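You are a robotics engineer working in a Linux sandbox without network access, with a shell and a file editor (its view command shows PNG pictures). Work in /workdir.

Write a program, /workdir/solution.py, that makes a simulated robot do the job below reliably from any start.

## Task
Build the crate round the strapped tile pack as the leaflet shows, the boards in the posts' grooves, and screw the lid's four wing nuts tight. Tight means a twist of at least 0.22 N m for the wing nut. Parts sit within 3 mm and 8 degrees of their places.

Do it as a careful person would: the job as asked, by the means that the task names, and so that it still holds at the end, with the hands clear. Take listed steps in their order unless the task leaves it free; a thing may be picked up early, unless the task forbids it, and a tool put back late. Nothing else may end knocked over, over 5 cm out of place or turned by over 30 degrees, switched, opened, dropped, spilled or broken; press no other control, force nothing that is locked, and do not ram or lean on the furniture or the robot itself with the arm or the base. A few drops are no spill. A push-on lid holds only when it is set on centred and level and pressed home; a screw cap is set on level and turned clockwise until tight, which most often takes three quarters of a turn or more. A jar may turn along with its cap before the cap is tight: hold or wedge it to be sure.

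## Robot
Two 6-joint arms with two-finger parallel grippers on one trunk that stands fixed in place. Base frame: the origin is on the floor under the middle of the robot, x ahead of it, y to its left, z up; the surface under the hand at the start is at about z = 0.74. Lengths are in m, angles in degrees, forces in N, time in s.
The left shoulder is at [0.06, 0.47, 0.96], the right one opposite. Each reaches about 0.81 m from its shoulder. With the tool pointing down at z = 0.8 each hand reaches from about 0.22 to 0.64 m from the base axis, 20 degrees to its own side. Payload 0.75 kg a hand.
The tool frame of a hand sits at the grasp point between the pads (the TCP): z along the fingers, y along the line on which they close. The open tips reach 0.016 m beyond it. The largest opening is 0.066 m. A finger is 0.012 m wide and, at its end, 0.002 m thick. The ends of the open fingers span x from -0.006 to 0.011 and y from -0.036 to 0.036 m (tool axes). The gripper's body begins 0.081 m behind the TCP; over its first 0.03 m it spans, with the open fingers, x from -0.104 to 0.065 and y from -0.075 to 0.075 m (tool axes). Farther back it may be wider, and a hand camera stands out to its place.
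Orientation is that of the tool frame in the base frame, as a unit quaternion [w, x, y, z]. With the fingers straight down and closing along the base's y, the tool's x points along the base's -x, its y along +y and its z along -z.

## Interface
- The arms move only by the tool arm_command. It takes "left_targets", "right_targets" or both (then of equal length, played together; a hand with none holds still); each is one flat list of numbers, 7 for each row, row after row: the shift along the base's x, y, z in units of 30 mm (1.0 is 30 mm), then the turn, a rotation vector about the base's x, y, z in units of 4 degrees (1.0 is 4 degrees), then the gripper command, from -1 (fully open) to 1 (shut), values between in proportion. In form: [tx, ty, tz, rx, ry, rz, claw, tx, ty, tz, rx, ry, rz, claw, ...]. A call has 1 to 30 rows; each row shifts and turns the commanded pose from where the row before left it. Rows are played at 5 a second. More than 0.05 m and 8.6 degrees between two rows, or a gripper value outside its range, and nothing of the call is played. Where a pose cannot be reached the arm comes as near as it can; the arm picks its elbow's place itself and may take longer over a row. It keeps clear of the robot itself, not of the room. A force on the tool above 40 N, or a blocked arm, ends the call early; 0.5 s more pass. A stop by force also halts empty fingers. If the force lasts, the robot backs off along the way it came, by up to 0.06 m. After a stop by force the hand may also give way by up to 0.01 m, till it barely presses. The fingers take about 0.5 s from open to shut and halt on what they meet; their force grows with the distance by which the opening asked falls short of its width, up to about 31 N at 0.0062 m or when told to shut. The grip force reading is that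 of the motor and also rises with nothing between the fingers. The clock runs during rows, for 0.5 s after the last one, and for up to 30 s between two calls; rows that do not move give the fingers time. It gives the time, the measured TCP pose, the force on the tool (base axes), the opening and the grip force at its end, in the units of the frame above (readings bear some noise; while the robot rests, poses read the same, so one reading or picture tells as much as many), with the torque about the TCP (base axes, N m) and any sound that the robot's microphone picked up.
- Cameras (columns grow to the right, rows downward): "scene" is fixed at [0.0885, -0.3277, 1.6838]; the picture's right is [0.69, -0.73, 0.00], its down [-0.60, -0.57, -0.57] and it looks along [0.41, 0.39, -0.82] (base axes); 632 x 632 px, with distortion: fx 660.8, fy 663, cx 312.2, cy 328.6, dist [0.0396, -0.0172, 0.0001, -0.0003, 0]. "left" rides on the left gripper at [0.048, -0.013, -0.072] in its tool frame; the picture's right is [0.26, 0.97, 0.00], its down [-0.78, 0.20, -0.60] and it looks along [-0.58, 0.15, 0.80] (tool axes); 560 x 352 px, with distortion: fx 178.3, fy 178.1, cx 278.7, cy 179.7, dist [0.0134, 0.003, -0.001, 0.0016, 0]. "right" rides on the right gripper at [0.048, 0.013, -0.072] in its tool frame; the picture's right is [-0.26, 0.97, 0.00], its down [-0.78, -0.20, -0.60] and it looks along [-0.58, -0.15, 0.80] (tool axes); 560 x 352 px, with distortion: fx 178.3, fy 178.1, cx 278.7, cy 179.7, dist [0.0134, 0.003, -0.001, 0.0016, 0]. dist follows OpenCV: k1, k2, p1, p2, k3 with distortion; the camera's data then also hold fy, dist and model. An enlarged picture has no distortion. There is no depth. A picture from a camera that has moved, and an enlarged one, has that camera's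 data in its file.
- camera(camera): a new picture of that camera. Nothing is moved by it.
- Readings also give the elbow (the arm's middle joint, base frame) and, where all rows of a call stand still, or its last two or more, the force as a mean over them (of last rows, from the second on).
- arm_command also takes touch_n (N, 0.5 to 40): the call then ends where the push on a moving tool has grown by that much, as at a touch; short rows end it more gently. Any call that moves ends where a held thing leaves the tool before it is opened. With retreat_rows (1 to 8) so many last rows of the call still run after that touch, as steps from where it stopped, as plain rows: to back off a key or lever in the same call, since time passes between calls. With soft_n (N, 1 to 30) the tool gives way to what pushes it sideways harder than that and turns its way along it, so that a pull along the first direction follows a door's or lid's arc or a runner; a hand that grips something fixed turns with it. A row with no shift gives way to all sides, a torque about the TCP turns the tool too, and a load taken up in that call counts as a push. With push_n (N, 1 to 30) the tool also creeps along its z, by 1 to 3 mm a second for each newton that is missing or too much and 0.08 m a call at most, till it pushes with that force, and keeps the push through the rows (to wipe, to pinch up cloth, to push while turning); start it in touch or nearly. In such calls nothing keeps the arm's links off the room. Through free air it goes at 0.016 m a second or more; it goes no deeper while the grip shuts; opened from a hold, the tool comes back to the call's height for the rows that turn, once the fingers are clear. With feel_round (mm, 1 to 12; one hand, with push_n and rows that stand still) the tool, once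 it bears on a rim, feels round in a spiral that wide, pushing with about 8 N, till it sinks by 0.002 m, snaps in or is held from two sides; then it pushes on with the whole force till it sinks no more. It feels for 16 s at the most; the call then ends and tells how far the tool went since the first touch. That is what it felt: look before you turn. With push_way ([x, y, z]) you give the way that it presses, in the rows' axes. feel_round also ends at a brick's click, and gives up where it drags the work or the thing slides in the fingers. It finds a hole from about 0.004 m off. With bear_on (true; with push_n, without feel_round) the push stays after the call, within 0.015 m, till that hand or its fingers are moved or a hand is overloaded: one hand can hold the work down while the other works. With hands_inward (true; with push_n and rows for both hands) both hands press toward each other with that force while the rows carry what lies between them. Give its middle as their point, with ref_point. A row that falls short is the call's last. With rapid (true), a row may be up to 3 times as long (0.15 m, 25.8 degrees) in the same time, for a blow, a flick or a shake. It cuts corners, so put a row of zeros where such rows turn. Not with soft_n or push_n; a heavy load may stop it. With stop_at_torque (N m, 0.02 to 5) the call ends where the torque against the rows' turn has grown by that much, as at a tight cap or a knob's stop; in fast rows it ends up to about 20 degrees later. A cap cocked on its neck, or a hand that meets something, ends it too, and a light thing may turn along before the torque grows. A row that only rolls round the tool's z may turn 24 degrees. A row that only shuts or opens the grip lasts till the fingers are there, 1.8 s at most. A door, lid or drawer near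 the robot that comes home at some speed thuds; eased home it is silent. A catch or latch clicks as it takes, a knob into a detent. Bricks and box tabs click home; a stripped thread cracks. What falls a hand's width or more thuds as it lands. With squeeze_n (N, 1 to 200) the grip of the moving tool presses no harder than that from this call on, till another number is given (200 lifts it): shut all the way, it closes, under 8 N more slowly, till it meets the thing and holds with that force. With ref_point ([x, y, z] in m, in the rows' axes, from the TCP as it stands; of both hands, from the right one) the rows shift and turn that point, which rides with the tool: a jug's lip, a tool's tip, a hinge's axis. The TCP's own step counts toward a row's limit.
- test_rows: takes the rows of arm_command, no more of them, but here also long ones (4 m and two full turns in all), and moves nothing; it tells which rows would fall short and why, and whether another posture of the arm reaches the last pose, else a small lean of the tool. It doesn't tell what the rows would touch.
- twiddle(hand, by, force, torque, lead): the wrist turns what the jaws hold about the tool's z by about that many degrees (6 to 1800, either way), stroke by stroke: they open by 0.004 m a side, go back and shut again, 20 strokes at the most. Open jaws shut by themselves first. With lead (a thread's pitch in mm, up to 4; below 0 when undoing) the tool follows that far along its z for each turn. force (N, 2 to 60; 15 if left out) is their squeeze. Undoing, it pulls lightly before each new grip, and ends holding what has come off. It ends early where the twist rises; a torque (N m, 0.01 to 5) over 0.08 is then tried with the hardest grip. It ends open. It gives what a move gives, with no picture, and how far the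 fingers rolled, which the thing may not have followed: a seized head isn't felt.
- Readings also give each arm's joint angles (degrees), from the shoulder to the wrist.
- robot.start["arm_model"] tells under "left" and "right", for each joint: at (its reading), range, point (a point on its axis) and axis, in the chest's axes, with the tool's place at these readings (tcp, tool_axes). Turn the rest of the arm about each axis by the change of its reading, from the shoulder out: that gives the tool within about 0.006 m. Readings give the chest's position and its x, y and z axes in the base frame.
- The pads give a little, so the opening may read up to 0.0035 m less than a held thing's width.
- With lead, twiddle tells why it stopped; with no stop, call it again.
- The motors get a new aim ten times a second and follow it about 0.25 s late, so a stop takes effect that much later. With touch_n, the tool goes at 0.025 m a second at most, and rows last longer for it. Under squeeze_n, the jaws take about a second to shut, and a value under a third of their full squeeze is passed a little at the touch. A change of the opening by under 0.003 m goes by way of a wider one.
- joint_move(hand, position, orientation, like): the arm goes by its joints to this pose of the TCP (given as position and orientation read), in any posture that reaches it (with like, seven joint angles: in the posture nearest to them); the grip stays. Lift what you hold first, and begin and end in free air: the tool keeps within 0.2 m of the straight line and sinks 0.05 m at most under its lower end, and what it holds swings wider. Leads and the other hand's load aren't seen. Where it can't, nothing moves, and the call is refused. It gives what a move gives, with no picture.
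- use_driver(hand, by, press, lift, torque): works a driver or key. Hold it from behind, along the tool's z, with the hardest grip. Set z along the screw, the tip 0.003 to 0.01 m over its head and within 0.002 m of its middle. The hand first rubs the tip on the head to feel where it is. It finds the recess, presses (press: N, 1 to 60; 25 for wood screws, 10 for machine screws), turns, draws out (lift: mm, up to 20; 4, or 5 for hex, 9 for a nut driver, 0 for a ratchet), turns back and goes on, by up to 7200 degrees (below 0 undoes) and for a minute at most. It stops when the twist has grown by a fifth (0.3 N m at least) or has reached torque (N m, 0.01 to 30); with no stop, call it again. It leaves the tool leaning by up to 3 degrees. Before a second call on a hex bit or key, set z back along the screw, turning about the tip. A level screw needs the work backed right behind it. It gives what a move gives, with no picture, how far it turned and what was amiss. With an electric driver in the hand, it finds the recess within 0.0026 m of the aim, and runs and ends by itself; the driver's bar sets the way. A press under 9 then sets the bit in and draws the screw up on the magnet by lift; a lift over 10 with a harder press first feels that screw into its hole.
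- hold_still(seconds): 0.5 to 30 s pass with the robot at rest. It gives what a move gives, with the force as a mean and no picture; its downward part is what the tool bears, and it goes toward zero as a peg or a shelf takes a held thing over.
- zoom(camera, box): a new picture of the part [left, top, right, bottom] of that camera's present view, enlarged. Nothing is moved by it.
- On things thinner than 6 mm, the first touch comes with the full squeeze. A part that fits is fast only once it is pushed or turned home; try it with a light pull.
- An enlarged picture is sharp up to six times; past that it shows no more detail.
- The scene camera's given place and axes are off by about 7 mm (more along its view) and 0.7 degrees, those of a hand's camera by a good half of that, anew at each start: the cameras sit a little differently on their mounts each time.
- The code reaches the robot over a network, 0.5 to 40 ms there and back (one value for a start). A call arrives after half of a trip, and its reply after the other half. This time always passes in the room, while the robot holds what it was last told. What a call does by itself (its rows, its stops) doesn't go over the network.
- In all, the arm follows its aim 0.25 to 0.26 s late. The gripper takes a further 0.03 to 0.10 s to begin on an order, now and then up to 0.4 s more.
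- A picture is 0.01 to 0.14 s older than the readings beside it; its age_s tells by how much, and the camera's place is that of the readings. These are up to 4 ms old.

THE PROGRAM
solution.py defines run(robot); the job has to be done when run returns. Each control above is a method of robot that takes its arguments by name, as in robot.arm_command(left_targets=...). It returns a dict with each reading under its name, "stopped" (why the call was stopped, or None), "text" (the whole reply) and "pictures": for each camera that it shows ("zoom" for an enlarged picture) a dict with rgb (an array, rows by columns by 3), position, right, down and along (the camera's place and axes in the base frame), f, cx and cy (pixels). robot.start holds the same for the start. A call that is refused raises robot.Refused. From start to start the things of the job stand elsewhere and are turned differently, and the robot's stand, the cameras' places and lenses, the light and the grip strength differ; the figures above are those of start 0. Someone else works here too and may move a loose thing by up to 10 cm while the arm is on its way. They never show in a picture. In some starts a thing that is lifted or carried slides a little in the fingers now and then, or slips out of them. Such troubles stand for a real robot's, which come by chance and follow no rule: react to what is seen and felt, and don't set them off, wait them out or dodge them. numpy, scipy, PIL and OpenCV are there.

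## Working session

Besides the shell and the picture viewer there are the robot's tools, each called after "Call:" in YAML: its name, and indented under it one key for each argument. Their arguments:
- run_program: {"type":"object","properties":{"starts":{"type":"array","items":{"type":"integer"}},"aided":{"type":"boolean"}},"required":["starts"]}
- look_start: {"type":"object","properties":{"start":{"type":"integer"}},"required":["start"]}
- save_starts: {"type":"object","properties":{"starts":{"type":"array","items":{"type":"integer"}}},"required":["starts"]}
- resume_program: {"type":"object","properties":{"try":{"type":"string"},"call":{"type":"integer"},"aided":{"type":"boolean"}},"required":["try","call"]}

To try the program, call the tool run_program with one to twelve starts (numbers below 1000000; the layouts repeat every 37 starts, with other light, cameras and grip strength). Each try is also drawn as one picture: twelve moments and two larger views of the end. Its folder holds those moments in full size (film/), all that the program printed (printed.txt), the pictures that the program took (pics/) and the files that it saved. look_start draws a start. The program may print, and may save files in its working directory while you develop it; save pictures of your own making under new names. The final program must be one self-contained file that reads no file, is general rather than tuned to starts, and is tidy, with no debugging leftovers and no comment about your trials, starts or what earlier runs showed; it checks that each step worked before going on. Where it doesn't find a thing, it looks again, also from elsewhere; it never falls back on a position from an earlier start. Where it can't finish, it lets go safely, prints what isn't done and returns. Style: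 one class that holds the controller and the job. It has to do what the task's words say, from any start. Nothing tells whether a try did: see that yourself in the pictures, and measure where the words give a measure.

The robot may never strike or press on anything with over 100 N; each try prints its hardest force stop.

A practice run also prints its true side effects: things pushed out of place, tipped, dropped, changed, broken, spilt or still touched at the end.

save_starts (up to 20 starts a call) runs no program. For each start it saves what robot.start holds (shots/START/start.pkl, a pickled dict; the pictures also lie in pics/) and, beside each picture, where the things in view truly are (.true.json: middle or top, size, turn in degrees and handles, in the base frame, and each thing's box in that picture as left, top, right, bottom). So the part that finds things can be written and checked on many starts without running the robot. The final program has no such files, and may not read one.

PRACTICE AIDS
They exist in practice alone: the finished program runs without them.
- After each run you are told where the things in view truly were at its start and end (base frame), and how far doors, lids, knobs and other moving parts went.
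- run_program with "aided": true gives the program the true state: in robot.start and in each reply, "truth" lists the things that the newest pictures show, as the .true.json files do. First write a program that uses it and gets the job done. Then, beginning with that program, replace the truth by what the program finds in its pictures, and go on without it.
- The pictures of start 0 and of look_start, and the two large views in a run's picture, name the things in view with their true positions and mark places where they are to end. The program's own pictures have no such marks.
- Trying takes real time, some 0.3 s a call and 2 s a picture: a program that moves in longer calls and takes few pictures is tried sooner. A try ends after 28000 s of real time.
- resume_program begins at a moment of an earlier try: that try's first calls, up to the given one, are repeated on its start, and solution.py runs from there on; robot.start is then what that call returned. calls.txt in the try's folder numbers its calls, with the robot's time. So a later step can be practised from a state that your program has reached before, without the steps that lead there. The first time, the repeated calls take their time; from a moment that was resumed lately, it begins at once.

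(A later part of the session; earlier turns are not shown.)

```bash
cd /workdir; cat src/e_control.py
```

```text
# ---------------------------------------------------------------- the controller and the job

class CrateBuilder:
    """Controls the two arms and builds the crate. Poses are true ones in the base frame, unless named as read.

    A step that goes wrong raises RuntimeError; the job then looks again and takes the step anew.
    """

    def __init__(self, robot):
        self.robot = robot
        self.arms = []
        for hand in HANDS:
            read = reading_pose(robot.start, hand)
            mount = inverse(read) @ picture_pose(robot.start["pictures"][hand])
            self.arms.append(Record(hand=hand, side=np.sign(SHOULDER[hand][1]), stand=pose(SHOULDER[hand]),
                                    offsets=np.zeros(6), stated_mount=mount, mount=mount, aim=read, aim_known=False,
                                    trim=np.zeros(6), claw=-1.0, held=None, grip=None, hold=None))
        self.arms[0].other, self.arms[1].other = self.arms[::-1]
        self.lenses = robot.start["pictures"]
        self.sightings = []
        self.base = Record(kind="base", shape=BASE, T=None)
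        self.front = None
        self.lost = None
        self.slack = None
        self.seated = []
        self.loose = []
        self.fixtures = [Record(shape=PLATE, T=pose())]
        self.note(robot.start)

    # ------------------------------------------------------------ readings and plain motion

    def note(self, reply):
        """Takes in the readings of a reply."""
        for arm in self.arms:
            arm.read = reading_joints(reply, arm.hand)
            arm.gap = reply[arm.hand + "_finger_gap"]
            arm.twist = -self.tool(arm)[:3, 2] @ reply[arm.hand + "_ft_torque"]
        return reply

    @staticmethod
    def joints(arm):
        return arm.read + arm.offsets

    def tool(self, arm):
        return tool_at(arm.stand, self.joints(arm))

    def send(self, moves, turn_limit=8.4 * DEG, **options):
        """Plays lists of aims, in read poses, for one or both arms, and returns why the robot stopped, if it did."""
        arms = [arm for arm, _ in moves]
        last, steps = [arm.aim for arm in arms], []
        for k in range(max(len(aims) for _, aims in moves)):
            goals = [aims[min(k, len(aims) - 1)] for _, aims in moves]
            distance, angle = np.max([apart(a, b) for a, b in zip(last, goals)], axis=0)
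            parts = int(max(distance / 0.049, angle / turn_limit)) + 1
            steps += [[between(a, b, (i + 1) / parts) for a, b in zip(last, goals)] for i in range(parts)]
            last = goals
        for first in range(0, len(steps), 30):
            targets = {arm.hand + "_targets": [] for arm in arms}
            for step in steps[first:first + 30]:
                for arm, T in zip(arms, step):
                    turn = rotation_vector(T[:3, :3] @ arm.aim[:3, :3].T)
                    targets[arm.hand + "_targets"] += np.r_[(T - arm.aim)[:3, 3] / 0.03, turn / (4 * DEG), arm.claw].tolist()
                    arm.aim = T
            stopped = self.note(self.robot.arm_command(**targets, **options))["stopped"]
            if stopped:
                self.trace("stopped", stopped)
                for arm in arms:
                    arm.aim, arm.aim_known = self.aim_for(arm, self.joints(arm), 0), False
                return stopped
        return None

    @staticmethod
    def aim_for(arm, q, ways):
        """The aim that brings the joints to q when each comes there the given way."""
        sag, play = sag_and_play(q)
        return tool_at(pose(SHOULDER[arm.hand]), q - arm.offsets + arm.trim + sag + ways * play)

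    def renew_aim(self, arm):
        """Sets the robot's aim outright, in free air, so that it is known again. Where that is refused, the estimate stays."""
        aim = self.aim_for(arm, self.joints(arm), 0)
        turn = rotation_vector(aim[:3, :3])
        half = np.linalg.norm(turn) / 2
        with contextlib.suppress(self.robot.Refused):
            self.note(self.robot.joint_move(hand=arm.hand, position=aim[:3, 3].tolist(),
                                            orientation=np.r_[np.cos(half), unit(turn) * np.sin(half)].tolist(),
                                            like=np.insert(arm.read * JOINT_SIGNS[arm.hand] / DEG, 2, 0).tolist()))
            arm.aim, arm.aim_known = aim, True

    def follow(self, *paths, learn=0.5, **options):
        """Moves arms along paths of joint angles, with the aim led ahead against friction."""
        moves = []
        for arm, path in paths:
            path = np.vstack([self.joints(arm), path])
            steps = np.diff(path, axis=0)
            ways = np.sign(steps) * (np.abs(steps).sum(0) > 0.05 * DEG)
            for k in range(1, len(ways)):
                ways[k] = np.where(ways[k] == 0, ways[k - 1], ways[k])
            moves.append((arm, [self.aim_for(arm, q, way) for q, way in zip(path, np.vstack([ways[:1], ways]))]))
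        stopped = self.send(moves, **options)
        for arm, path in paths:
            if not stopped and arm.aim_known:
                arm.trim += learn * np.clip(path[-1] - self.joints(arm), -2 * DEG, 2 * DEG)
        return stopped

    def straight_path(self, arm, goal, step=0.025, start=None):
        start = self.tool(arm) if start is None else start
        distance, angle = apart(start, goal)
        count = int(np.ceil(max(distance / step, angle / (6.5 * DEG), 1e-3)))
        return [joints_for(arm.stand, between(start, goal, (k + 1) / count)) for k in range(count)]

    @staticmethod
    def joint_path(arm, start, goal, step):
        poses = [tool_at(arm.stand, q) for q in np.linspace(start, goal, 9)]
        distance, angle = np.max([apart(a, b) for a, b in zip(poses, poses[1:])], axis=0) * 8
        return list(np.linspace(start, goal, int(np.ceil(max(distance, angle * 0.32, abs(goal - start)[2] * 0.25) / step)) + 1)[1:])

    def slide(self, arm, goal, step=0.004, learn=0.0):
        """Moves the tool straight to a near goal; returns how far above it the tool has stayed."""
        self.follow((arm, self.straight_path(arm, goal, step)), learn=learn)
        return (self.tool(arm) - goal)[2, 3]

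    def come_over(self, arm, goal, points=((0, 0, 0),), tolerance=0.6 * MM, tries=10):
        """Comes down on the goal in free air, again and again, until the tool's points are on their plumb lines.

        Each time every joint first backs off through its play, so that it answers to a small correction.
        """
        distance, angle = apart(self.tool(arm), goal)
        if distance > 0.015 or angle > 2 * DEG:
            self.slide(arm, raised(goal, 0.009), 0.012, 0.8)
        trim, misses = arm.trim.copy(), 0
        for attempt in range(tries):
            stop = raised(goal, 0.003 * (attempt == 0 and distance > 0.008))
            q = joints_for(arm.stand, stop)
            way = q - joints_for(arm.stand, raised(stop, 0.005))
            ways = np.where(np.abs(way) > 0.02 * DEG, np.sign(way), 1)
            way = ways * np.maximum(np.abs(way), 0.12 * DEG)
            cycle = ((1, -1), (1.6, -1.1), (1.6, -1.1), (1.6, 0.8), (0.8, 1), (0, 1))
            stopped = self.send([(arm, [self.aim_for(arm, q - back * way, lead * ways) for back, lead in cycle])])
            errors, allowed = apply(goal, points) - apply(self.tool(arm), points), tolerance * (1 + attempt / tries)
            misses += bool(stopped) or np.abs(errors).max() > 0.012
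            if misses > 3:
                arm.trim = trim
                raise RuntimeError("the %s arm has met something" % arm.hand)
            if stopped:
                self.renew_aim(arm)
                continue
            arm.trim += np.clip(q - self.joints(arm), -2 * DEG, 2 * DEG) * max(0.35, 1 / (1 + attempt))
            self.trace("over", errors, pose_change(inverse(goal) @ self.tool(arm))[3:])
            if np.hypot(*errors.T[:2]).max() < allowed and np.abs(errors[:, 2]).max() < 1.5 * MM + allowed:
                return

    def set_gap(self, arm, gap, **options):
        arm.claw = claw_for(gap)
        self.send([(arm, [arm.aim])], **options)

    def roll(self, arm, angle, step=8 * DEG, **options):
        """Turns the tool about its own axis; returns why the robot stopped, if it did."""
        step = step if arm.aim_known else min(step, 8 * DEG)
        angles = np.linspace(0, angle, int(abs(angle) / step) + 2)[1:]
        return self.send([(arm, [arm.aim @ pose(R=turn_z(a)) for a in angles])], 23 * DEG, **options)

    # ------------------------------------------------------------ moving among the things on the table

    def things(self, *left_out):
        """All that is known to stand on the table, but for the given things and those in a hand."""
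        crate = [] if self.base.T is None else [self.base, *built_on(self.base.T, self.seated)]
        return without(crate + self.fixtures + self.loose, *left_out, *(arm.held for arm in self.arms))

    @staticmethod
    def reach(arm, T):
        q = joints_for(arm.stand, T)
        return q if within_reach(q) else None

    @staticmethod
    def load_points(arm):
        return None if arm.held is None else apply(arm.grip, arm.held.shape.points)

    def lifted(self, arm, q, height):
        """Joint angles that have the tool that much higher: straight up while the elbow stays bent, then by the shoulder."""
        T = tool_at(arm.stand, q)
        for straight in np.linspace(height, 0, 7):
            higher = self.reach(arm, raised(T, straight)) if straight else q.copy()
            if higher is not None and (higher[2] > BENT or not straight):
                higher[1] -= (height - straight) / max(np.hypot(*(T - arm.stand)[:2, 3]), 0.2)
                return higher

    def rise(self, arm):
        """Goes straight up until the hand and its load are well above all that stands near."""
        points = arm_points(arm.stand, self.joints(arm), arm.gap, self.load_points(arm))
        height = rise_to_clear(height_map(self.things(), WIDE), points)
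        if height > 0:
            self.follow((arm, [self.lifted(arm, self.joints(arm), h) for h in np.linspace(0, height + 0.004, int(height / 0.012) + 3)[1:]]),
                        learn=0)

    def route(self, arm, end, heights):
        """Joint angles by way of which the arm gets past the other arm and over the things, and down to the end; or None."""
        start, load = self.joints(arm), self.load_points(arm)
        others = arm_balls(arm.other.stand, self.joints(arm.other))
        ends = [(q, arm_points(arm.stand, q, arm.gap, load)) for q in (start, end)]
        least = min(0.01, room_between(arm_balls(arm.stand, start), others) - 0.005)
        near = apart(tool_at(arm.stand, start), tool_at(arm.stand, end))[0] < 0.06
        for level in [0] * int(near) + list(np.arange(0.86, 1.1, 0.03)):
            rises = [max(0, level - points[:, 2].min(), rise_to_clear(heights, points)) for _, points in ends]
            high = [self.lifted(arm, q, rise) for (q, _), rise in zip(ends, rises)]
            across = self.joint_path(arm, *high, 0.014)
            if (all(rise_to_clear(heights, arm_points(arm.stand, q, arm.gap, load)) < (-0.02 if level else 0.004) for q in across)
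                    and all(room_between(arm_balls(arm.stand, q), others) > least for q in [*across, end])):
                return [start, *high, *(self.lifted(arm, end, h) for h in np.arange(rises[1] - 0.04, 0.01, -0.04)), end]
        return None

    def travel(self, arm, goal, other_yields=True):
        """Takes the tool to a goal in free air. The joints' friction can set off the force stop; it then goes on more slowly."""
        for step in (0.018, 0.014, 0.01, 0.01, 0.01) if burdened(arm) else (0.028 if arm.held else 0.04, 0.018, 0.012):
            self.rise(arm)
            if not arm.aim_known:
                self.renew_aim(arm)
            end, heights = joints_for(arm.stand, goal), height_map(self.things(), WIDE)
            corners = self.route(arm, end, heights)
            if corners is None and other_yields:
                self.park(arm.other, other_yields=False)
                corners = self.route(arm, end, heights)
            if corners is None:
                raise RuntimeError("no free way for the %s arm" % arm.hand)
            legs = [self.joint_path(arm, a, b, step) for a, b in zip(corners, corners[1:])]
            path = [q for leg in legs if leg for q in leg + leg[-1:]]
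            if not path or not self.follow((arm, path)):
                return
        raise RuntimeError("the %s arm was stopped on its way" % arm.hand)

    @staticmethod
    def parking_pose(arm):
        return pointing([0.3, 0.5 * arm.side, 1.08], 7 * DEG * arm.side, 0)

    def parked(self, arm):
        return apart(self.tool(arm), self.parking_pose(arm))[0] < 0.05

    def park(self, arm, **options):
        if not self.parked(arm):
            self.travel(arm, self.parking_pose(arm), **options)
```

```bash
cd /workdir; cat src/f_look.py
```

```text
    # ------------------------------------------------------------ cameras and calibration

    def camera(self, arm):
        return self.tool(arm) @ arm.mount

    def screens(self):
        """The grippers, which hide parts of every picture."""
        return [Record(shape=gripper_shape(round(arm.gap / MM)), T=self.tool(arm)) for arm in self.arms]

    def snap(self, arm, points, margin=0.01, most=4.0, doubt=None):
        """A picture that covers the points, enlarged up to so many times, from an arm's camera or else the scene camera."""
        name = arm.hand if arm else "scene"
        lens = self.lenses[name]
        camera = self.camera(arm) if arm else picture_pose(lens)
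        size, local = np.array(lens["rgb"].shape[1::-1]), apply(inverse(camera), points)
        depth = np.maximum(local[:, 2:], 0.02)
        low = np.clip(((local[:, :2] - margin) / depth).min(0) * lens["f"] + [lens["cx"], lens["cy"]], 0, size)
        high = np.clip(((local[:, :2] + margin) / depth).max(0) * lens["f"] + [lens["cx"], lens["cy"]], 0, size)
        half = size * np.clip(((high - low) / size).max(), 1 / most, 1) / 2
        middle = np.clip((low + high) / 2, half, size - half)
        box = [int(v) for v in np.round(np.r_[middle - half, middle + half])]
        return make_view(self.robot.zoom(camera=name, box=box)["pictures"]["zoom"], camera, self.screens(), doubt)

    @staticmethod
    def viewpoint(arm, eye, target, roll=0.0, off_axis=12 * DEG, aside=0.0):
        """Tool pose that has the camera at the eye and the target in the part of its picture above the fingers."""
        way = unit(np.asarray(target, float) - eye)
        outward = np.asarray(eye)[:2] - arm.stand[:2, 3]
        level = turn_z(np.arctan2(outward[1], outward[0]) + np.pi / 2)[:, 0]
        side = unit(level - way * (level @ way))
        R = np.array([np.cross(side, way), side, way]).T @ turn_z(roll) @ rotation([aside, 0, 0]) @ turn_y(off_axis)
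        return pose(eye - R @ arm.mount[:3, 3], R)

    def look_down(self, arm, place, radius, height=0.38, swing=0.0):
        """A picture of a round patch of the table, from as nearly above it as the arm reaches, or from one side."""
        target = np.r_[place[:2], TABLE + 0.03]
        outward = unit((target - arm.stand[:3, 3]) * [1, 1, 0])
        for back in np.arange(0, 0.6, 0.02):
            eye = target + UP * height - back * outward + swing * np.cross(UP, outward)
            goal = self.viewpoint(arm, eye, target, off_axis=9 * DEG)
            q = self.reach(arm, goal)
            if q is not None and q[2] > BENT and abs(goal[1, 3]) < 0.56:
                self.travel(arm, goal)
                return self.snap(arm, target + radius * np.array([turn_z(k * np.pi / 4)[0] for k in range(8)]), 0)
        return None

    def scan_for_base(self):
        """Finds the base roughly, with the scene camera or else with those of the hands."""
        area, kind = np.array([[0.2, -0.35], [0.8, 0.35]]), KINDS["base"]
        views = (self.look_down(arm, (x, y), 0.24, 0.42) for x in (0.48, 0.36, 0.6) for y in (0.04, -0.08, 0.16) for arm in self.arms)
        for view in filter(None, itertools.chain([self.snap(None, box_corners((0.17, -0.3, TABLE), (0.75, 0.3, 0.8)))], views)):
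            for fit in find_parts(view, kind, 1, area, slack=5):
                if fit.score > kind.least:
                    self.base.T = levelled(fit.T)
                    return
        raise RuntimeError("the crate's base is not to be seen")

    def sight_base(self, arm, margin):
        """Finds the base in a picture of the hand's camera and keeps the sighting for the calibration."""
        view = self.snap(arm, apply(self.base.T, BASE.corners), margin, 6)
        radius = int(view.focal * 1.5 * margin / np.linalg.norm((view.camera - self.base.T)[:3, 3])) + 5
        fits = [fit_shape([view], BASE, T, spread_of(20, 20, 6, 6), (9, 5, 2.5, 1.2, 0.6))
                for T in slid_poses(view, BASE, self.base.T, radius)]
        best = max(fits, key=lambda fit: fit.score, default=None)
        self.trace("sight", view, best)
        if best is None or best.score < 0.48 or best.count < 300:
            return False
        doubt = np.linalg.inv(best.information) * 4 + np.diag(spread_of(0.2, 0.2, 0.04, 0.04)) ** 2
        self.sightings.append(Record(arm=arm, read=arm.read, M=inverse(view.camera) @ best.T,
                                     weight=np.linalg.cholesky(np.linalg.inv(doubt)).T))
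        return True

    def calibrate(self):
        """Fits each arm's joint offsets, camera mount and stand, and the base's place, to the sightings of the base.

        Returns how far each sighting is from agreeing, in its own standard deviations.
        """
        middle = pose(BASE.centre)
        own_spread = np.r_[np.full(6, 2.5 * DEG), spread_of(3, 6, 0.35, 0.35), spread_of(3, 2, 0.35, 0.01)]
        spread = np.r_[own_spread, own_spread, 0.05, 0.05, 0.2]

        def settings(x, arm):
            own = x[:18] if arm is self.arms[0] else x[18:36]
            return own[:6], arm.stated_mount @ small_pose(own[6:12]), pose(SHOULDER[arm.hand]) @ small_pose(own[12:])

        def base_at(x):
            return self.base.T @ pose([*x[36:38], 0], turn_z(x[38]))

        def misfit(x):
            errors, T = [], base_at(x) @ middle
            for sighting in self.sightings:
                offsets, mount, stand = settings(x, sighting.arm)
                seen = tool_at(stand, sighting.read + offsets) @ mount @ sighting.M @ middle
                errors.append(sighting.weight @ pose_change(inverse(seen) @ T))
            return np.array(errors)

        x = np.zeros(len(spread))
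        for round_ in range(6):
            errors = misfit(x)
            trust = 1 / np.sqrt(1 + (errors ** 2).sum(1, keepdims=True) / 30) if round_ > 1 else 1
            J = np.array([((misfit(x + step) - errors) * trust).ravel() for step in np.eye(len(x)) * 1e-6]).T / 1e-6
            x -= np.linalg.solve(J.T @ J + np.diag(spread ** -2), J.T @ (errors * trust).ravel() + x / spread ** 2)
        errors = np.linalg.norm(misfit(x), axis=1)
        for arm in self.arms:
            arm.offsets, arm.mount, arm.stand = settings(x, arm)
        self.base.T = base_at(x)
        return errors

    def learn_arms(self):
        """Looks at the base from many postures of each arm, to learn where its camera and fingers truly are."""
        postures = [(0, 0.36, 1.17, 0), (-22, 0.3, 1.22, 35), (-20, 0.45, 1.1, 75), (0, 0.24, 1.08, 30), (22, 0.32, 1.2, -20),
                    (18, 0.44, 1.09, -70), (0, 0.41, 1.21, -45), (0, 0.46, 1.08, 5), (-28, 0.38, 1.08, -15), (26, 0.38, 1.07, 40)]
        self.sightings = []
        for arm in self.arms:
            found = 0
            for swing, radius, height, roll in postures:
                way = self.base.T[:2, 3] - arm.stand[:2, 3]
                eye = np.r_[arm.stand[:2, 3] + radius * turn_z(arm.side * swing * DEG)[:2, :2] @ unit(way), height]
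                goal = self.viewpoint(arm, eye, self.base.T[:3, 3] + 0.05 * UP, arm.side * roll * DEG, 18 * DEG)
                if self.reach(arm, goal) is not None:
                    self.travel(arm, goal)
                    if self.sight_base(arm, 0.05 if found < 2 else 0.02):
                        found += 1
                        errors = self.calibrate()
            self.park(arm)
            self.trace("calibrated", arm, found, errors)
            if found < 5 or np.sort(errors)[-2] > 8:
                raise RuntimeError("the %s arm's sightings of the base do not agree" % arm.hand)

    # ------------------------------------------------------------ finding the parts

    def missing(self, name):
        return KINDS[name].number - sum(part.kind == name for part in self.loose + self.seated)

    def all_found(self):
        return not any(map(self.missing, HOLDS))

    def take_stock(self, arm, place, radius=0.15, height=0.38, swing=0.0):
        """Looks at a patch of the table, and adds the missing parts that an enlarged picture bears out."""
        view = None if self.all_found() else self.look_down(arm, place, radius, height, swing)
        for name in filter(self.missing, HOLDS if view else ()):
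            kind = KINDS[name]
            guesses = find_parts(view, kind, self.missing(name) + 1, WORK_AREA, [thing for thing in self.things() if thing.shape is not RACK])
            for guess in itertools.takewhile(lambda _: self.missing(name), guesses):
                close, others = self.snap(arm, apply(guess.T, kind.shape.corners), 0.01, 6), self.things() + without(guesses, guess)
                fit = closest_fit(close, kind, [guess.T], others, (2, 1, 0.5))
                self.trace("stock", name, guess, close, fit, others)
                if fit.score > kind.least and fit.weakest > 0.18 and fit.count > 0.2 * len(kind.shape.points):
                    self.loose.append(Record(kind=name, shape=fit.shape, T=levelled(fit.T, kind.foot), score=fit.score))
                    if kind.foot:
                        self.fixtures.append(Record(shape=RACK, T=levelled(fit.T)))

    def survey(self):
        """Looks the table over, again from other sides while parts are missing."""
        if len(self.fixtures) == 1:
            view = self.snap(None, box_corners((0.55, -0.35, TABLE), (1.0, 0.45, 1.0)))
            leaflets = find_parts(view, KINDS["leaflet"], 1, np.array([[0.45, -0.4], [1.0, 0.45]]), slack=3)
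            self.fixtures += [Record(shape=fit.shape, T=levelled(fit.T)) for fit in leaflets]
        places = ((0.54, 0.26), (0.35, 0.24), (0.3, 0.04), (0.5, 0.04), (0.7, 0.2), (0.7, 0.44), (0.5, 0.48), (0.3, 0.44), (0.42, 0.64))
        for (height, swing, shift), arm in itertools.product(((0.38, 0, 0), (0.33, 0.08, 0.07), (0.33, -0.08, -0.07)), self.arms):
            for x, y in places:
                self.take_stock(arm, (x, (y + shift) * arm.side), 0.15, height, swing)
            self.park(arm)
        if not self.all_found():
            raise RuntimeError("not all parts are to be seen: " + ", ".join(filter(self.missing, HOLDS)))

    def find_front(self):
        """Finds the table's front edge: the first long straight edge between the parts and the robot."""
        view = self.look_down(self.arms[0], (0.3, 0.0), 0.17)
        self.front = min(apply(thing.T, thing.shape.corners)[:, 0].min() for thing in [self.base, *self.loose])
        strip = from_above(view, view.lab, TABLE, np.array([0.15, -0.1]), 2 * MM, (int((self.front - 0.15) / (2 * MM)), 100))
        edges = np.flatnonzero(np.median(np.linalg.norm(gradients(strip)[0], axis=2), axis=0) > 1.5)
        if len(edges):
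            self.front = 0.15 + 2 * MM * edges[-1]
        self.trace("front", self.front)

    def find_crate(self):
        """Finds the crate, as far as it is built, after it has been pushed or moved."""
        kind = make_kind(self.crate_shape(self.seated), 1, 180, 2.5, 0.33, heading=yaw_of(self.base.T))
        place = self.base.T[:2, 3]
        for swing, arm in itertools.product((0, 0.08, -0.08), self.arms[::1 if place[1] > 0 else -1]):
            view = None if arm.held else self.look_down(arm, place, 0.22, 0.45, swing)
            for fit in find_parts(view, kind, 1, place + [[-0.13], [0.13]], slack=2) if view else ():
                self.trace("refit", view, self.base, fit, ())
                if fit.score > kind.least:
                    self.base.T, self.lost = levelled(fit.T), None
                    return
        raise RuntimeError("the crate is not to be seen")

    def search(self):
        """Looks for what was lost round the place where it was last seen, then all over the table."""
        for swing in (0, 0.08, -0.08):
            self.take_stock(self.arms[int(self.lost.T[1, 3] < 0)], self.lost.T[:2, 3], 0.18, 0.38, swing)
        if not self.all_found():
            self.survey()
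        self.lost = None

    def trace(self, *what):
        pass
```

```bash
cd /workdir; cat src/g_handle.py
```

```text
    # ------------------------------------------------------------ choosing how to hold a part

    def effort(self, arm, hold, T, above, gap, heights, fall=0.0):
        """How awkward it is to have a part in that hold at T and so far above, and how far short of T the hand has to stop."""
        q = self.reach(arm, T @ hold.G)
        top = None if q is None else self.reach(arm, raised(T @ hold.G, above))
        if top is None or np.abs(top - q).max() > 50 * DEG:
            return np.inf, 0.0
        short = max(0.0, rise_to_clear(heights, arm_points(arm.stand, q, gap)))
        stretch = stretch_cost(min(q[2], top[2]))
        if hold.heavy:
            stretch += max(0.0, 70 * DEG - joints_for(arm.stand, raised(T @ hold.G, 0.13))[2]) / (8 * DEG)
        return np.inf if short > fall else hold.cost + short / 0.02 + stretch + (q[3] / (70 * DEG)) ** 2, short

    def take_effort(self, arm, hold, T, heights):
        return self.effort(arm, hold, T, 0.045, hold.opening, heights)[0]

    def ways_to_take(self, part, heights):
        """The arms and holds in which a part can be taken up, the easiest first."""
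        holds, alone = HOLDS[part.kind], height_map([part, *self.fixtures], ROOMY)
        if all(self.take_effort(arm, hold, part.T, alone) > 4 for arm, hold in itertools.product(self.arms, holds)):
            holds = holds + [aslant(hold, side * angle) for hold in holds for side in (-1, 1) for angle in (4, 8, 13, 19, 26)]
        return easiest_first(Record(arm=arm, hold=hold, cost=self.take_effort(arm, hold, part.T, heights))
                             for arm, hold in itertools.product(self.arms, holds))

    def ways_to_seat(self, seats):
        """The arms and holds in which a part can be brought into one of the seats, the easiest first."""
        heights, ways = height_map(self.things(), TIGHT), []
        for seat, arm in itertools.product(seats, self.arms):
            for S, hold in itertools.product(seat.poses, HOLDS[seat.kind]):
                T = self.base.T @ S
                if seat.kind != "nut" or (hold.tilt == 0 and hold.width > 0.03 and joints_for(arm.stand, T @ hold.G)[5] < -115 * DEG):
                    cost, short = self.effort(arm, hold, T, seat.mouth - S[2, 3] + seat.hover, hold.width + RELEASE, heights, seat.fall)
                    ways.append(Record(arm=arm, hold=hold, seat=seat, S=S, cost=cost, short=short))
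        return easiest_first(ways)

    def direct_plan(self, parts, puts):
        """A part and a way to seat it that go well together, or None. Parts that stand near the crate are taken first."""
        heights, plans = height_map(self.things(), ROOMY), []
        for part in parts:
            distance = min(np.linalg.norm((part.T - self.base.T)[:2, 3]), 0.25)
            plans += [Record(part=part, take=take, put=put, cost=take.cost + put.cost + 10 * distance)
                      for take in self.ways_to_take(part, heights) for put in puts
                      if take.arm is put.arm and (take.hold.square or take.hold) is put.hold]
        return next(iter(easiest_first(plans)), None)

    def free_spots(self, part, things):
        """Poses in which a part could stand, on the table or on the seated lid, and costs that prefer the roomy and near ones."""
        yaws = np.arange(0, 360, 30) * DEG
        places = np.array(list(itertools.product(np.arange(self.front, 0.64, 0.025), np.arange(-0.45, 0.5, 0.025), yaws)))
        rooms = looked_up(room_map(things, self.front), spread_on_table(places, footprint(part.shape))).min(1)
        spots = [(on_table(*place), 0.04 / room + 2 * np.linalg.norm(place[:2] - self.base.T[:2, 3]))
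                 for place, room in zip(places, rooms) if room > 0.012]
        if any(other.kind == "lid" for other in self.seated):
            spots += [(self.base.T @ pose(spot, turn_z(yaw)), 2.0) for spot in LID_SPOTS for yaw in yaws]
        return map(np.array, zip(*spots))

    def relay_plan(self, part, takes, puts=(), taken=(), limit=np.inf):
        """One of the ways to take a part, and a free spot from which one of the puts can be made; or None."""
        things = [*self.things(part), *taken]
        heights, best, (spots, costs) = height_map(things, ROOMY), Record(cost=limit), self.free_spots(part, things)
        puts = easiest_first({(put.arm.hand, id(put.hold)): put for put in puts[::-1]}.values())[:16]
        sides = [(ways, least_costs(ways, spots)) for ways in (puts, takes) if ways]
        bounds = costs + sum(least.min(1) for _, least in sides)
        for k in itertools.takewhile(lambda k: bounds[k] < best.cost, np.argsort(bounds)):
            cost = bounds[k]
            for ways, least in sides:
                rest, cost, take = cost - least[k].min(), np.inf, None
                for i in itertools.takewhile(lambda i: rest + least[k, i] < min(cost, best.cost), np.argsort(least[k])):
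                    way = ways[i]
                    total = rest + way.cost + self.take_effort(way.arm, way.hold.square or way.hold, spots[k], heights)
                    cost, take = (total, way) if total < cost else (cost, take)
            if cost < best.cost:
                best = Record(cost=cost, part=part, take=take, T=spots[k])
        return best if best.cost < limit else None

    def easiest_relay(self, parts, puts=(), taken=(), limit=np.inf):
        """A plan to stand one of the parts elsewhere on the table, or None."""
        heights = height_map(self.things(), ROOMY)
        options = [(part, self.ways_to_take(part, heights)) for part in parts]
        options = sorted((option for option in options if option[1]), key=lambda option: option[1][0].cost)
        return next(filter(None, (self.relay_plan(part, takes, puts, taken, limit) for part, takes in options)), None)

    # ------------------------------------------------------------ taking up and setting down

    def refit(self, arm, part):
        """Corrects the pose of a thing on the table from the hand's picture; forgets a loose part that is no longer there."""
        kind, others = KINDS[part.kind], self.things(part)
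        view = self.snap(arm, apply(part.T, part.shape.corners), 0.015, 3)
        fit = closest_fit(view, kind, round_about(part.T, 5 * MM), others, (5, 2.5, 1.2, 0.6))
        self.trace("refit", view, part, fit, others)
        least = kind.least * (0.4 if fit.weakest > 0.08 else 0.8)
        if fit.score < least or fit.count < 0.1 * len(part.shape.points) or apart(fit.T, part.T)[1] > 30 * DEG:
            self.lose(part, "the %s is not where it was" % part.kind)
        part.T = levelled(fit.T @ pose(UP * part.shape.high[2]), fit.T[2, 3] - TABLE)

    def lose(self, part, why):
        self.loose, self.seated, self.lost = without(self.loose, part), without(self.seated, part), part
        raise RuntimeError(why)

    def hover(self, arm, part, hold, **options):
        arm.claw = claw_for(hold.opening)
        self.travel(arm, raised(part.T @ hold.G, clearing(part, hold) + 0.014), **options)

    def grasp(self, arm, part, hold):
        """Comes down on a part and closes the fingers on it; returns its pose in the tool's axes."""
        depth = clearing(part, hold)
        for _ in range(3):
            self.refit(arm, part)
            miss = apply(inverse(raised(part.T @ hold.G, depth)) @ self.tool(arm), PAD) - PAD
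            if np.linalg.norm(miss) < 3 * MM:
                break
            self.come_over(arm, raised(part.T @ hold.G, depth), [PAD], 1.2 * MM)
        self.slide(arm, part.T @ hold.G, 0.006)
        self.trace("grasp", apply(inverse(part.T @ hold.G) @ self.tool(arm), PAD) - PAD)
        grip = inverse(self.tool(arm)) @ part.T
        if hold.square:
            self.set_gap(arm, 0, squeeze_n=200 if hold.heavy else 6)
            self.trace("shut", arm.gap)
            self.slide(arm, raised(self.tool(arm), 0.022), 0.004)
        self.set_gap(arm, 0, squeeze_n=200)
        self.trace("shut", arm.gap)
        if not gripping(arm, hold):
            self.set_gap(arm, hold.opening)
            self.lose(part, "the fingers did not close on the %s" % part.kind)
        return centred(grip, hold.square or hold)

    def pick(self, arm, part, hold):
        """Takes a loose part up."""
        self.hover(arm, part, hold)
        arm.grip = self.grasp(arm, part, hold)
        arm.held, arm.hold = part, hold.square or hold
        self.slide(arm, raised(self.tool(arm), 0.03), 0.006)
        self.check_grip(arm)
        self.insist_on_grip(arm)

    def load(self, arm):
        """The held part as a thing to be fitted: it may have slid between the pads, but stays square to them."""
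        part, T = arm.held, self.tool(arm) @ centred(arm.grip, arm.hold)
        if not gripping(arm, arm.hold):
            arm.held, part.T = None, T
            self.lose(part, "the %s has slipped out of the fingers" % part.kind)
        across = np.abs(arm.hold.G[:3, 1])
        return Record(shape=part.shape, T=T, spread=np.r_[(2 - 1.7 * across) * MM, (0.15 + 2 * across) * DEG])

    def check_grip(self, arm):
        """Makes sure that the hand still has its part and finds how far that has sunk or swung; returns the picture."""
        thing, pads = self.load(arm), self.tool(arm) @ pose(PAD)
        view = self.snap(arm, apply(thing.T, thing.shape.corners), 0.015, 3)
        starts = [raised(pads @ pose(R=turn_y(swing * DEG)) @ inverse(pads) @ thing.T, -sink * MM)
                  for sink in (0, 6, 12, 18) for swing in (0, -7, 7, -14, 14)]
        fit = best_fit([view], thing.shape, starts, thing.spread, (4, 2, 1, 0.5))
        self.trace("grip", view, arm, fit)
        if fit.score > 0.3 and fit.count > 60:
            arm.grip = inverse(self.tool(arm)) @ fit.T
        return view

    @staticmethod
    def insist_on_grip(arm):
        """Gives up a grip in which the part has swung far, been pushed up or sunk to the fingertips."""
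        meant, held_at = apply(arm.hold.G, PAD)[2], apply(inverse(arm.grip), PAD)[2]
        highest = (meant + arm.held.shape.high[2]) / 2 + 4 * MM
        if apart(arm.grip, inverse(arm.hold.G))[1] > 12 * DEG or not meant / 2 < held_at < highest:
            raise RuntimeError("the %s has slid in the fingers" % arm.held.kind)

    def set_down(self, arm, T):
        """Stands the held part on the table."""
        part = arm.held
        self.travel(arm, raised(T @ inverse(arm.grip), 0.03))
        self.check_grip(arm)
        goal = T @ standing_hold(arm)
        self.come_over(arm, raised(goal, 0.007), apply(arm.grip, FEET[part.kind]), 1.5 * MM)
        self.slide(arm, raised(goal, -0.002), 0.003)
        part.T = levelled(self.tool(arm) @ arm.grip, T[2, 3] - TABLE)
        self.let_go(arm, arm.hold.opening)
        self.slide(arm, raised(self.tool(arm), clearing(part, arm.hold) + 0.008), 0.008)
        self.refit(arm, part)

    def let_go(self, arm, gap):
        self.set_gap(arm, gap)
        arm.held = None

    def relay(self, plan):
        """Stands a part elsewhere on the table, and returns it."""
        if plan is None:
            raise RuntimeError("there is no way to bring the next part into reach")
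        self.trace("relay", plan)
        self.pick(plan.take.arm, plan.part, plan.take.hold)
        self.set_down(plan.take.arm, plan.T)
        return plan.part

    def make_room(self, parts, taken=()):
        """Stands other parts aside until the fingers can get at one of the given ones."""
        for count, part in itertools.product(range(4), parts):
            near = sorted(without(self.loose, part), key=lambda other: apart(other.T, part.T)[0])[:count]
            if self.ways_to_take(part, height_map(self.things(*near), ROOMY)):
                while near:
                    near = without(near, self.relay(self.easiest_relay(near, taken=[*taken, Record(shape=CRATE, T=part.T)])))
                return

    # ------------------------------------------------------------ bringing a part into its seat

    def watching_pose(self, put, goals):
        """Where the free hand's camera sees a seat from the side, between its open fingers, clear of the other arm at its goals."""
        arm, heights, lid = put.arm.other, height_map(self.things(), WIDE), put.seat.kind == "lid"
        target, busy = apply(self.base.T, [*put.S[:2, 3], put.seat.mouth - 0.02 * lid]), swept_balls(put.arm, goals)
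        points = apply(inverse(put.hold.G), KINDS[put.seat.kind].shape.corners * [0.7, 0.7, 0.1])
        places = []
        for distance, rise, swing in itertools.product((0.27, 0.33, 0.4)[lid:], (20, 28, 38, 48), range(55, 150, 15)):
            way = turn_z(swing * DEG * arm.side)[:, 0] * np.cos(rise * DEG) + UP * np.sin(rise * DEG)
            eye = target + distance * way
            goal = self.viewpoint(arm, eye, target, off_axis=26 * DEG, aside=7 * DEG * arm.side)
            q = self.reach(arm, goal)
            if (q is not None and q[2] > BENT and room_between(arm_balls(arm.stand, q), busy) > 0.04
                    and rise_to_clear(heights, arm_points(arm.stand, q, 0.066)) < -0.01):
                hidden = blocked(points, apply(inverse(goals[0]), eye), gripper_shape(round(put.hold.width / MM)).solids, 0).mean()
                places.append(Record(goal=goal, cost=3 * hidden + 5 * distance + abs(rise - 26) / 20 + abs(swing - 100) / 90
                                     + abs(way @ goals[0][:3, 0])))
        if not places:
            raise RuntimeError("the %s arm finds no place to watch from" % arm.hand)
        return easiest_first(places)[0].goal

    def attend(self, put, high, low):
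        """Takes the working arm to the high pose over a seat, and the other one to where it watches the way down to the low one."""
        turns = range(8 if put.seat.kind == "nut" else 1)
        watcher, goal = put.arm.other, self.watching_pose(put, [high] + [low @ pose(R=turn_z(k * np.pi / 4)) for k in turns])
        watcher.claw = -1.0
        self.travel(watcher, goal)
        self.travel(put.arm, high)
        if self.parked(watcher):
            self.travel(watcher, goal, other_yields=False)

    @staticmethod
    def crate_shape(parts):
        """The base with the given seated parts on it."""
        return joined([Record(shape=BASE, T=pose()), *(Record(shape=part.shape, T=part.seat) for part in parts)])

    def neighbours(self, kind, S):
        """The seated parts whose play matters for a seat: the two posts beside a board, or the lid under a nut."""
        return [part for part in self.seated
                if part.kind == "lid" or ("board" in kind and part.kind == "post" and np.hypot(*(part.seat - S)[:2, 3]) < 0.08)]

    def measure(self, put, part, spread=None):
        """Fits the crate and a part to both hands' pictures. The part is held, or else within the spread of its seat.

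        Returns the part's fit and the pose of its seat; that of a board is taken from the grooves of the posts.
        """
        arm, S, near, start = put.arm, put.S, without(self.neighbours(part.kind, put.S), part), levelled(self.base.T)
        views = [self.check_grip(arm) if arm.held else self.snap(arm, apply(start @ S, part.shape.corners), 0.015, 3)]
        thing = self.load(arm) if arm.held else Record(shape=part.shape, T=start @ part.seat, spread=spread)
        opening = apply(start @ raised(S, put.seat.mouth - S[2, 3]), part.shape.corners * [1, 1, 0])
        whole, own = apply(start, BASE.corners), np.vstack([apply(thing.T, part.shape.corners), opening])
        views += [self.snap(arm.other, whole, 0.01, 6, CAMERA_DOUBT), self.snap(arm.other, own, 0.012, 6, CAMERA_DOUBT)]
        if part.kind == "lid":
            tips = sorted(apply(start, BASE.rods[:, [0, 1, 3]]), key=lambda tip: np.linalg.norm(tip - views[1].camera[:3, 3]))
            views += [self.snap(arm.other, [tip], 0.03, 6, CAMERA_DOUBT) for tip in tips[:2]]
        else:
            views.append(self.snap(arm, whole, 0.0, 3))
        nut = part.kind == "nut"
        frame = [] if nut else [other for other in without(self.seated, *near, part) if other.kind == "post"]
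        rest, others = without(self.seated, part, *near, *frame), self.fixtures + without(self.loose, part)
        rough = best_fit(views, joined(built_on(pose(), near)) if nut else self.crate_shape(frame + near), round_about(start, 4 * MM)[::2],
                         spread_of(4, 1 + nut, 0.3, 2), (5, 2.5, 1), [thing, *others, *built_on(start, rest)], 0.44)
        if nut:
            anchor = Record(shape=rod_end_shape(*S[:2, 3] / MM), T=rough.T, spread=spread_of(0.8, 0.25, 0.02, 0.02))
        else:
            anchor = Record(shape=self.crate_shape(frame), T=levelled(rough.T @ pose(UP * put.seat.mouth)), spread=spread_of(3, 1, 0.3, 2))
        thing.T = thing.T if arm.held else anchor.T @ part.seat
        things = [anchor, thing, *built_on(anchor.T, near)]
        base, fit, *sides = fit_things(views, things, (4, 2, 1, 0.6, 0.4), others + built_on(anchor.T, rest))
        self.trace("measure", [base, fit, *sides], things, others + built_on(anchor.T, rest), views, arm)
        if max(rough.score, 0 if nut else base.score) < 0.25:
            self.lose(self.base, "the crate is not where it was")
        self.base.T, goal = levelled(base.T @ pose(UP * put.seat.mouth)), base.T @ S
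        if len(sides) == 2:
            along = goal[:3, 0]
            first, second = sorted(sides, key=lambda side: side.T[:3, 3] @ along)
            ends = [apply(inverse(goal) @ side.T, np.r_[0.011 * np.round(side.T[:3, :2].T @ along * way), 0.104])
                    for side, way in ((first, 1), (second, -1))]
            x, y, _ = ends[1] - ends[0]
            goal = goal @ pose(np.mean(ends, axis=0) * [1, 1, 0], turn_z(np.arctan2(y, x)))
        return fit, goal

    def jiggle(self, arm, T, radius, twist, descent=0.0):
        """Presses the held part down to the pose T while it circles and twists a little, to find its way in."""
        shares = np.arange(1, 41) / 40
        circling = [T @ pose(radius * min(0.3 + share, 1) * turn_z(10 * np.pi * share)[:, 0] + UP * descent * max(1 - 1.25 * share, 0),
                             turn_z(twist * np.sin(7 * np.pi * share))) for share in shares]
        self.follow((arm, [joints_for(arm.stand, P @ inverse(arm.grip)) for P in [*circling, T]]), learn=0)

    def approach(self, put):
        """Brings the held part high over its seat, where the other hand watches it."""
        T = self.base.T @ put.S @ inverse(put.arm.grip)
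        self.attend(put, raised(T, put.seat.mouth - put.S[2, 3] + put.seat.hover), raised(T, put.short))

    def errors_at_mouth(self, put):
        """How far the held part's feet are from the mouth of its seat, and the pose of the seat."""
        fit, goal = self.measure(put, put.arm.held)
        put.arm.grip, feet = inverse(self.tool(put.arm)) @ fit.T, FEET[put.seat.kind]
        errors = apply(inverse(raised(goal, put.seat.mouth - put.S[2, 3])) @ fit.T, feet) - feet
        self.trace("align", errors)
        return Record(aside=np.hypot(*errors.T[:2]).max(), low=errors[:, 2].min(), high=errors[:, 2].max(),
                      inside=errors[:, 2].max() < -put.seat.bite and np.abs(errors[:, :2]).max() < 3.5 * MM), goal

    def enter(self, put):
        """Lines the held part up with its seat and lets it down until it is guided; returns the pose of the seat."""
        arm, entry, presses = put.arm, put.seat.mouth - put.S[2, 3], 0
        for attempt in range(18):
            errors, goal = self.errors_at_mouth(put)
            if errors.inside:
                return goal
            if errors.low < MM:
                self.slide(arm, raised(self.tool(arm), 0.008 - errors.low), 0.004)
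            self.insist_on_grip(arm)
            if not (MM < errors.low and errors.high < 8 * MM and errors.aside < put.seat.play * (1 + attempt / 8)):
                self.come_over(arm, raised(goal, entry + 0.005) @ inverse(arm.grip), apply(arm.grip, FEET[put.seat.kind]),
                               0.55 * put.seat.play, 7)
                continue
            if presses:
                self.jiggle(arm, raised(goal, entry - 0.006), (1.2 + 0.3 * presses) * MM, 0.6 * DEG, 0.008)
            else:
                self.slide(arm, raised(goal, entry - 0.006) @ inverse(arm.grip), 0.003)
            presses += 1
        raise RuntimeError("the %s does not go in" % put.seat.kind)

    def let_down(self, put, goal):
        """Lowers the held part, which is guided already, into its seat, lets go and checks that it sits there."""
        arm, part, entry = put.arm, put.arm.held, put.seat.mouth - put.S[2, 3]
        end = raised(goal, put.short - 1.5 * MM)
        height = (self.tool(arm) @ arm.grip - end)[2, 3]
        for stop in np.linspace(height, 0, int(height / 0.04) + 2)[1:]:
            left = self.slide(arm, raised(end, stop) @ inverse(arm.grip), 0.006, 0.5 * (stop > 0))
            for radius in (1.0, 1.5, 2.0):
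                self.trace("down", (self.tool(arm) @ arm.grip - raised(end, stop))[:3, 3])
                if left < (8 if stop else 4.5) * MM:
                    break
                self.jiggle(arm, raised(end, stop - MM), radius * MM, (3 if part.kind == "post" else 1) * DEG, left + 4 * MM)
                left = (self.tool(arm) @ arm.grip - end)[2, 3] - stop
            if left > 8 * MM:
                self.slide(arm, raised(goal, entry + 0.01) @ inverse(arm.grip), 0.006)
                raise RuntimeError("the %s sticks on its way down" % part.kind)
        self.let_go(arm, arm.hold.width + RELEASE)
        part.T = goal
        self.slide(arm, raised(self.tool(arm), max(entry * ("board" in part.kind), clearing(part, arm.hold) + 0.008)), 0.008)
        self.count_seated(part, put)
        if not self.sits(put, part, spread_of(1, 2, 1, 1)):
            self.lose(part, "the %s does not sit in its place" % part.kind)
        part.place = put.seat

    def sits(self, put, part, spread):
        """Whether the pictures show a part that has been let go in its seat."""
        fit, goal = self.measure(put, part, spread)
        self.trace("seated", fit, goal)
        top = part.shape.high * UP
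        return fit.score > 0.2 and np.abs(apply(fit.T, top) - apply(goal, top)).max() < 4 * MM

    def count_seated(self, part, put):
        part.seat, part.place = put.S, None
        self.loose = without(self.loose, part)
        self.seated.append(part)
```

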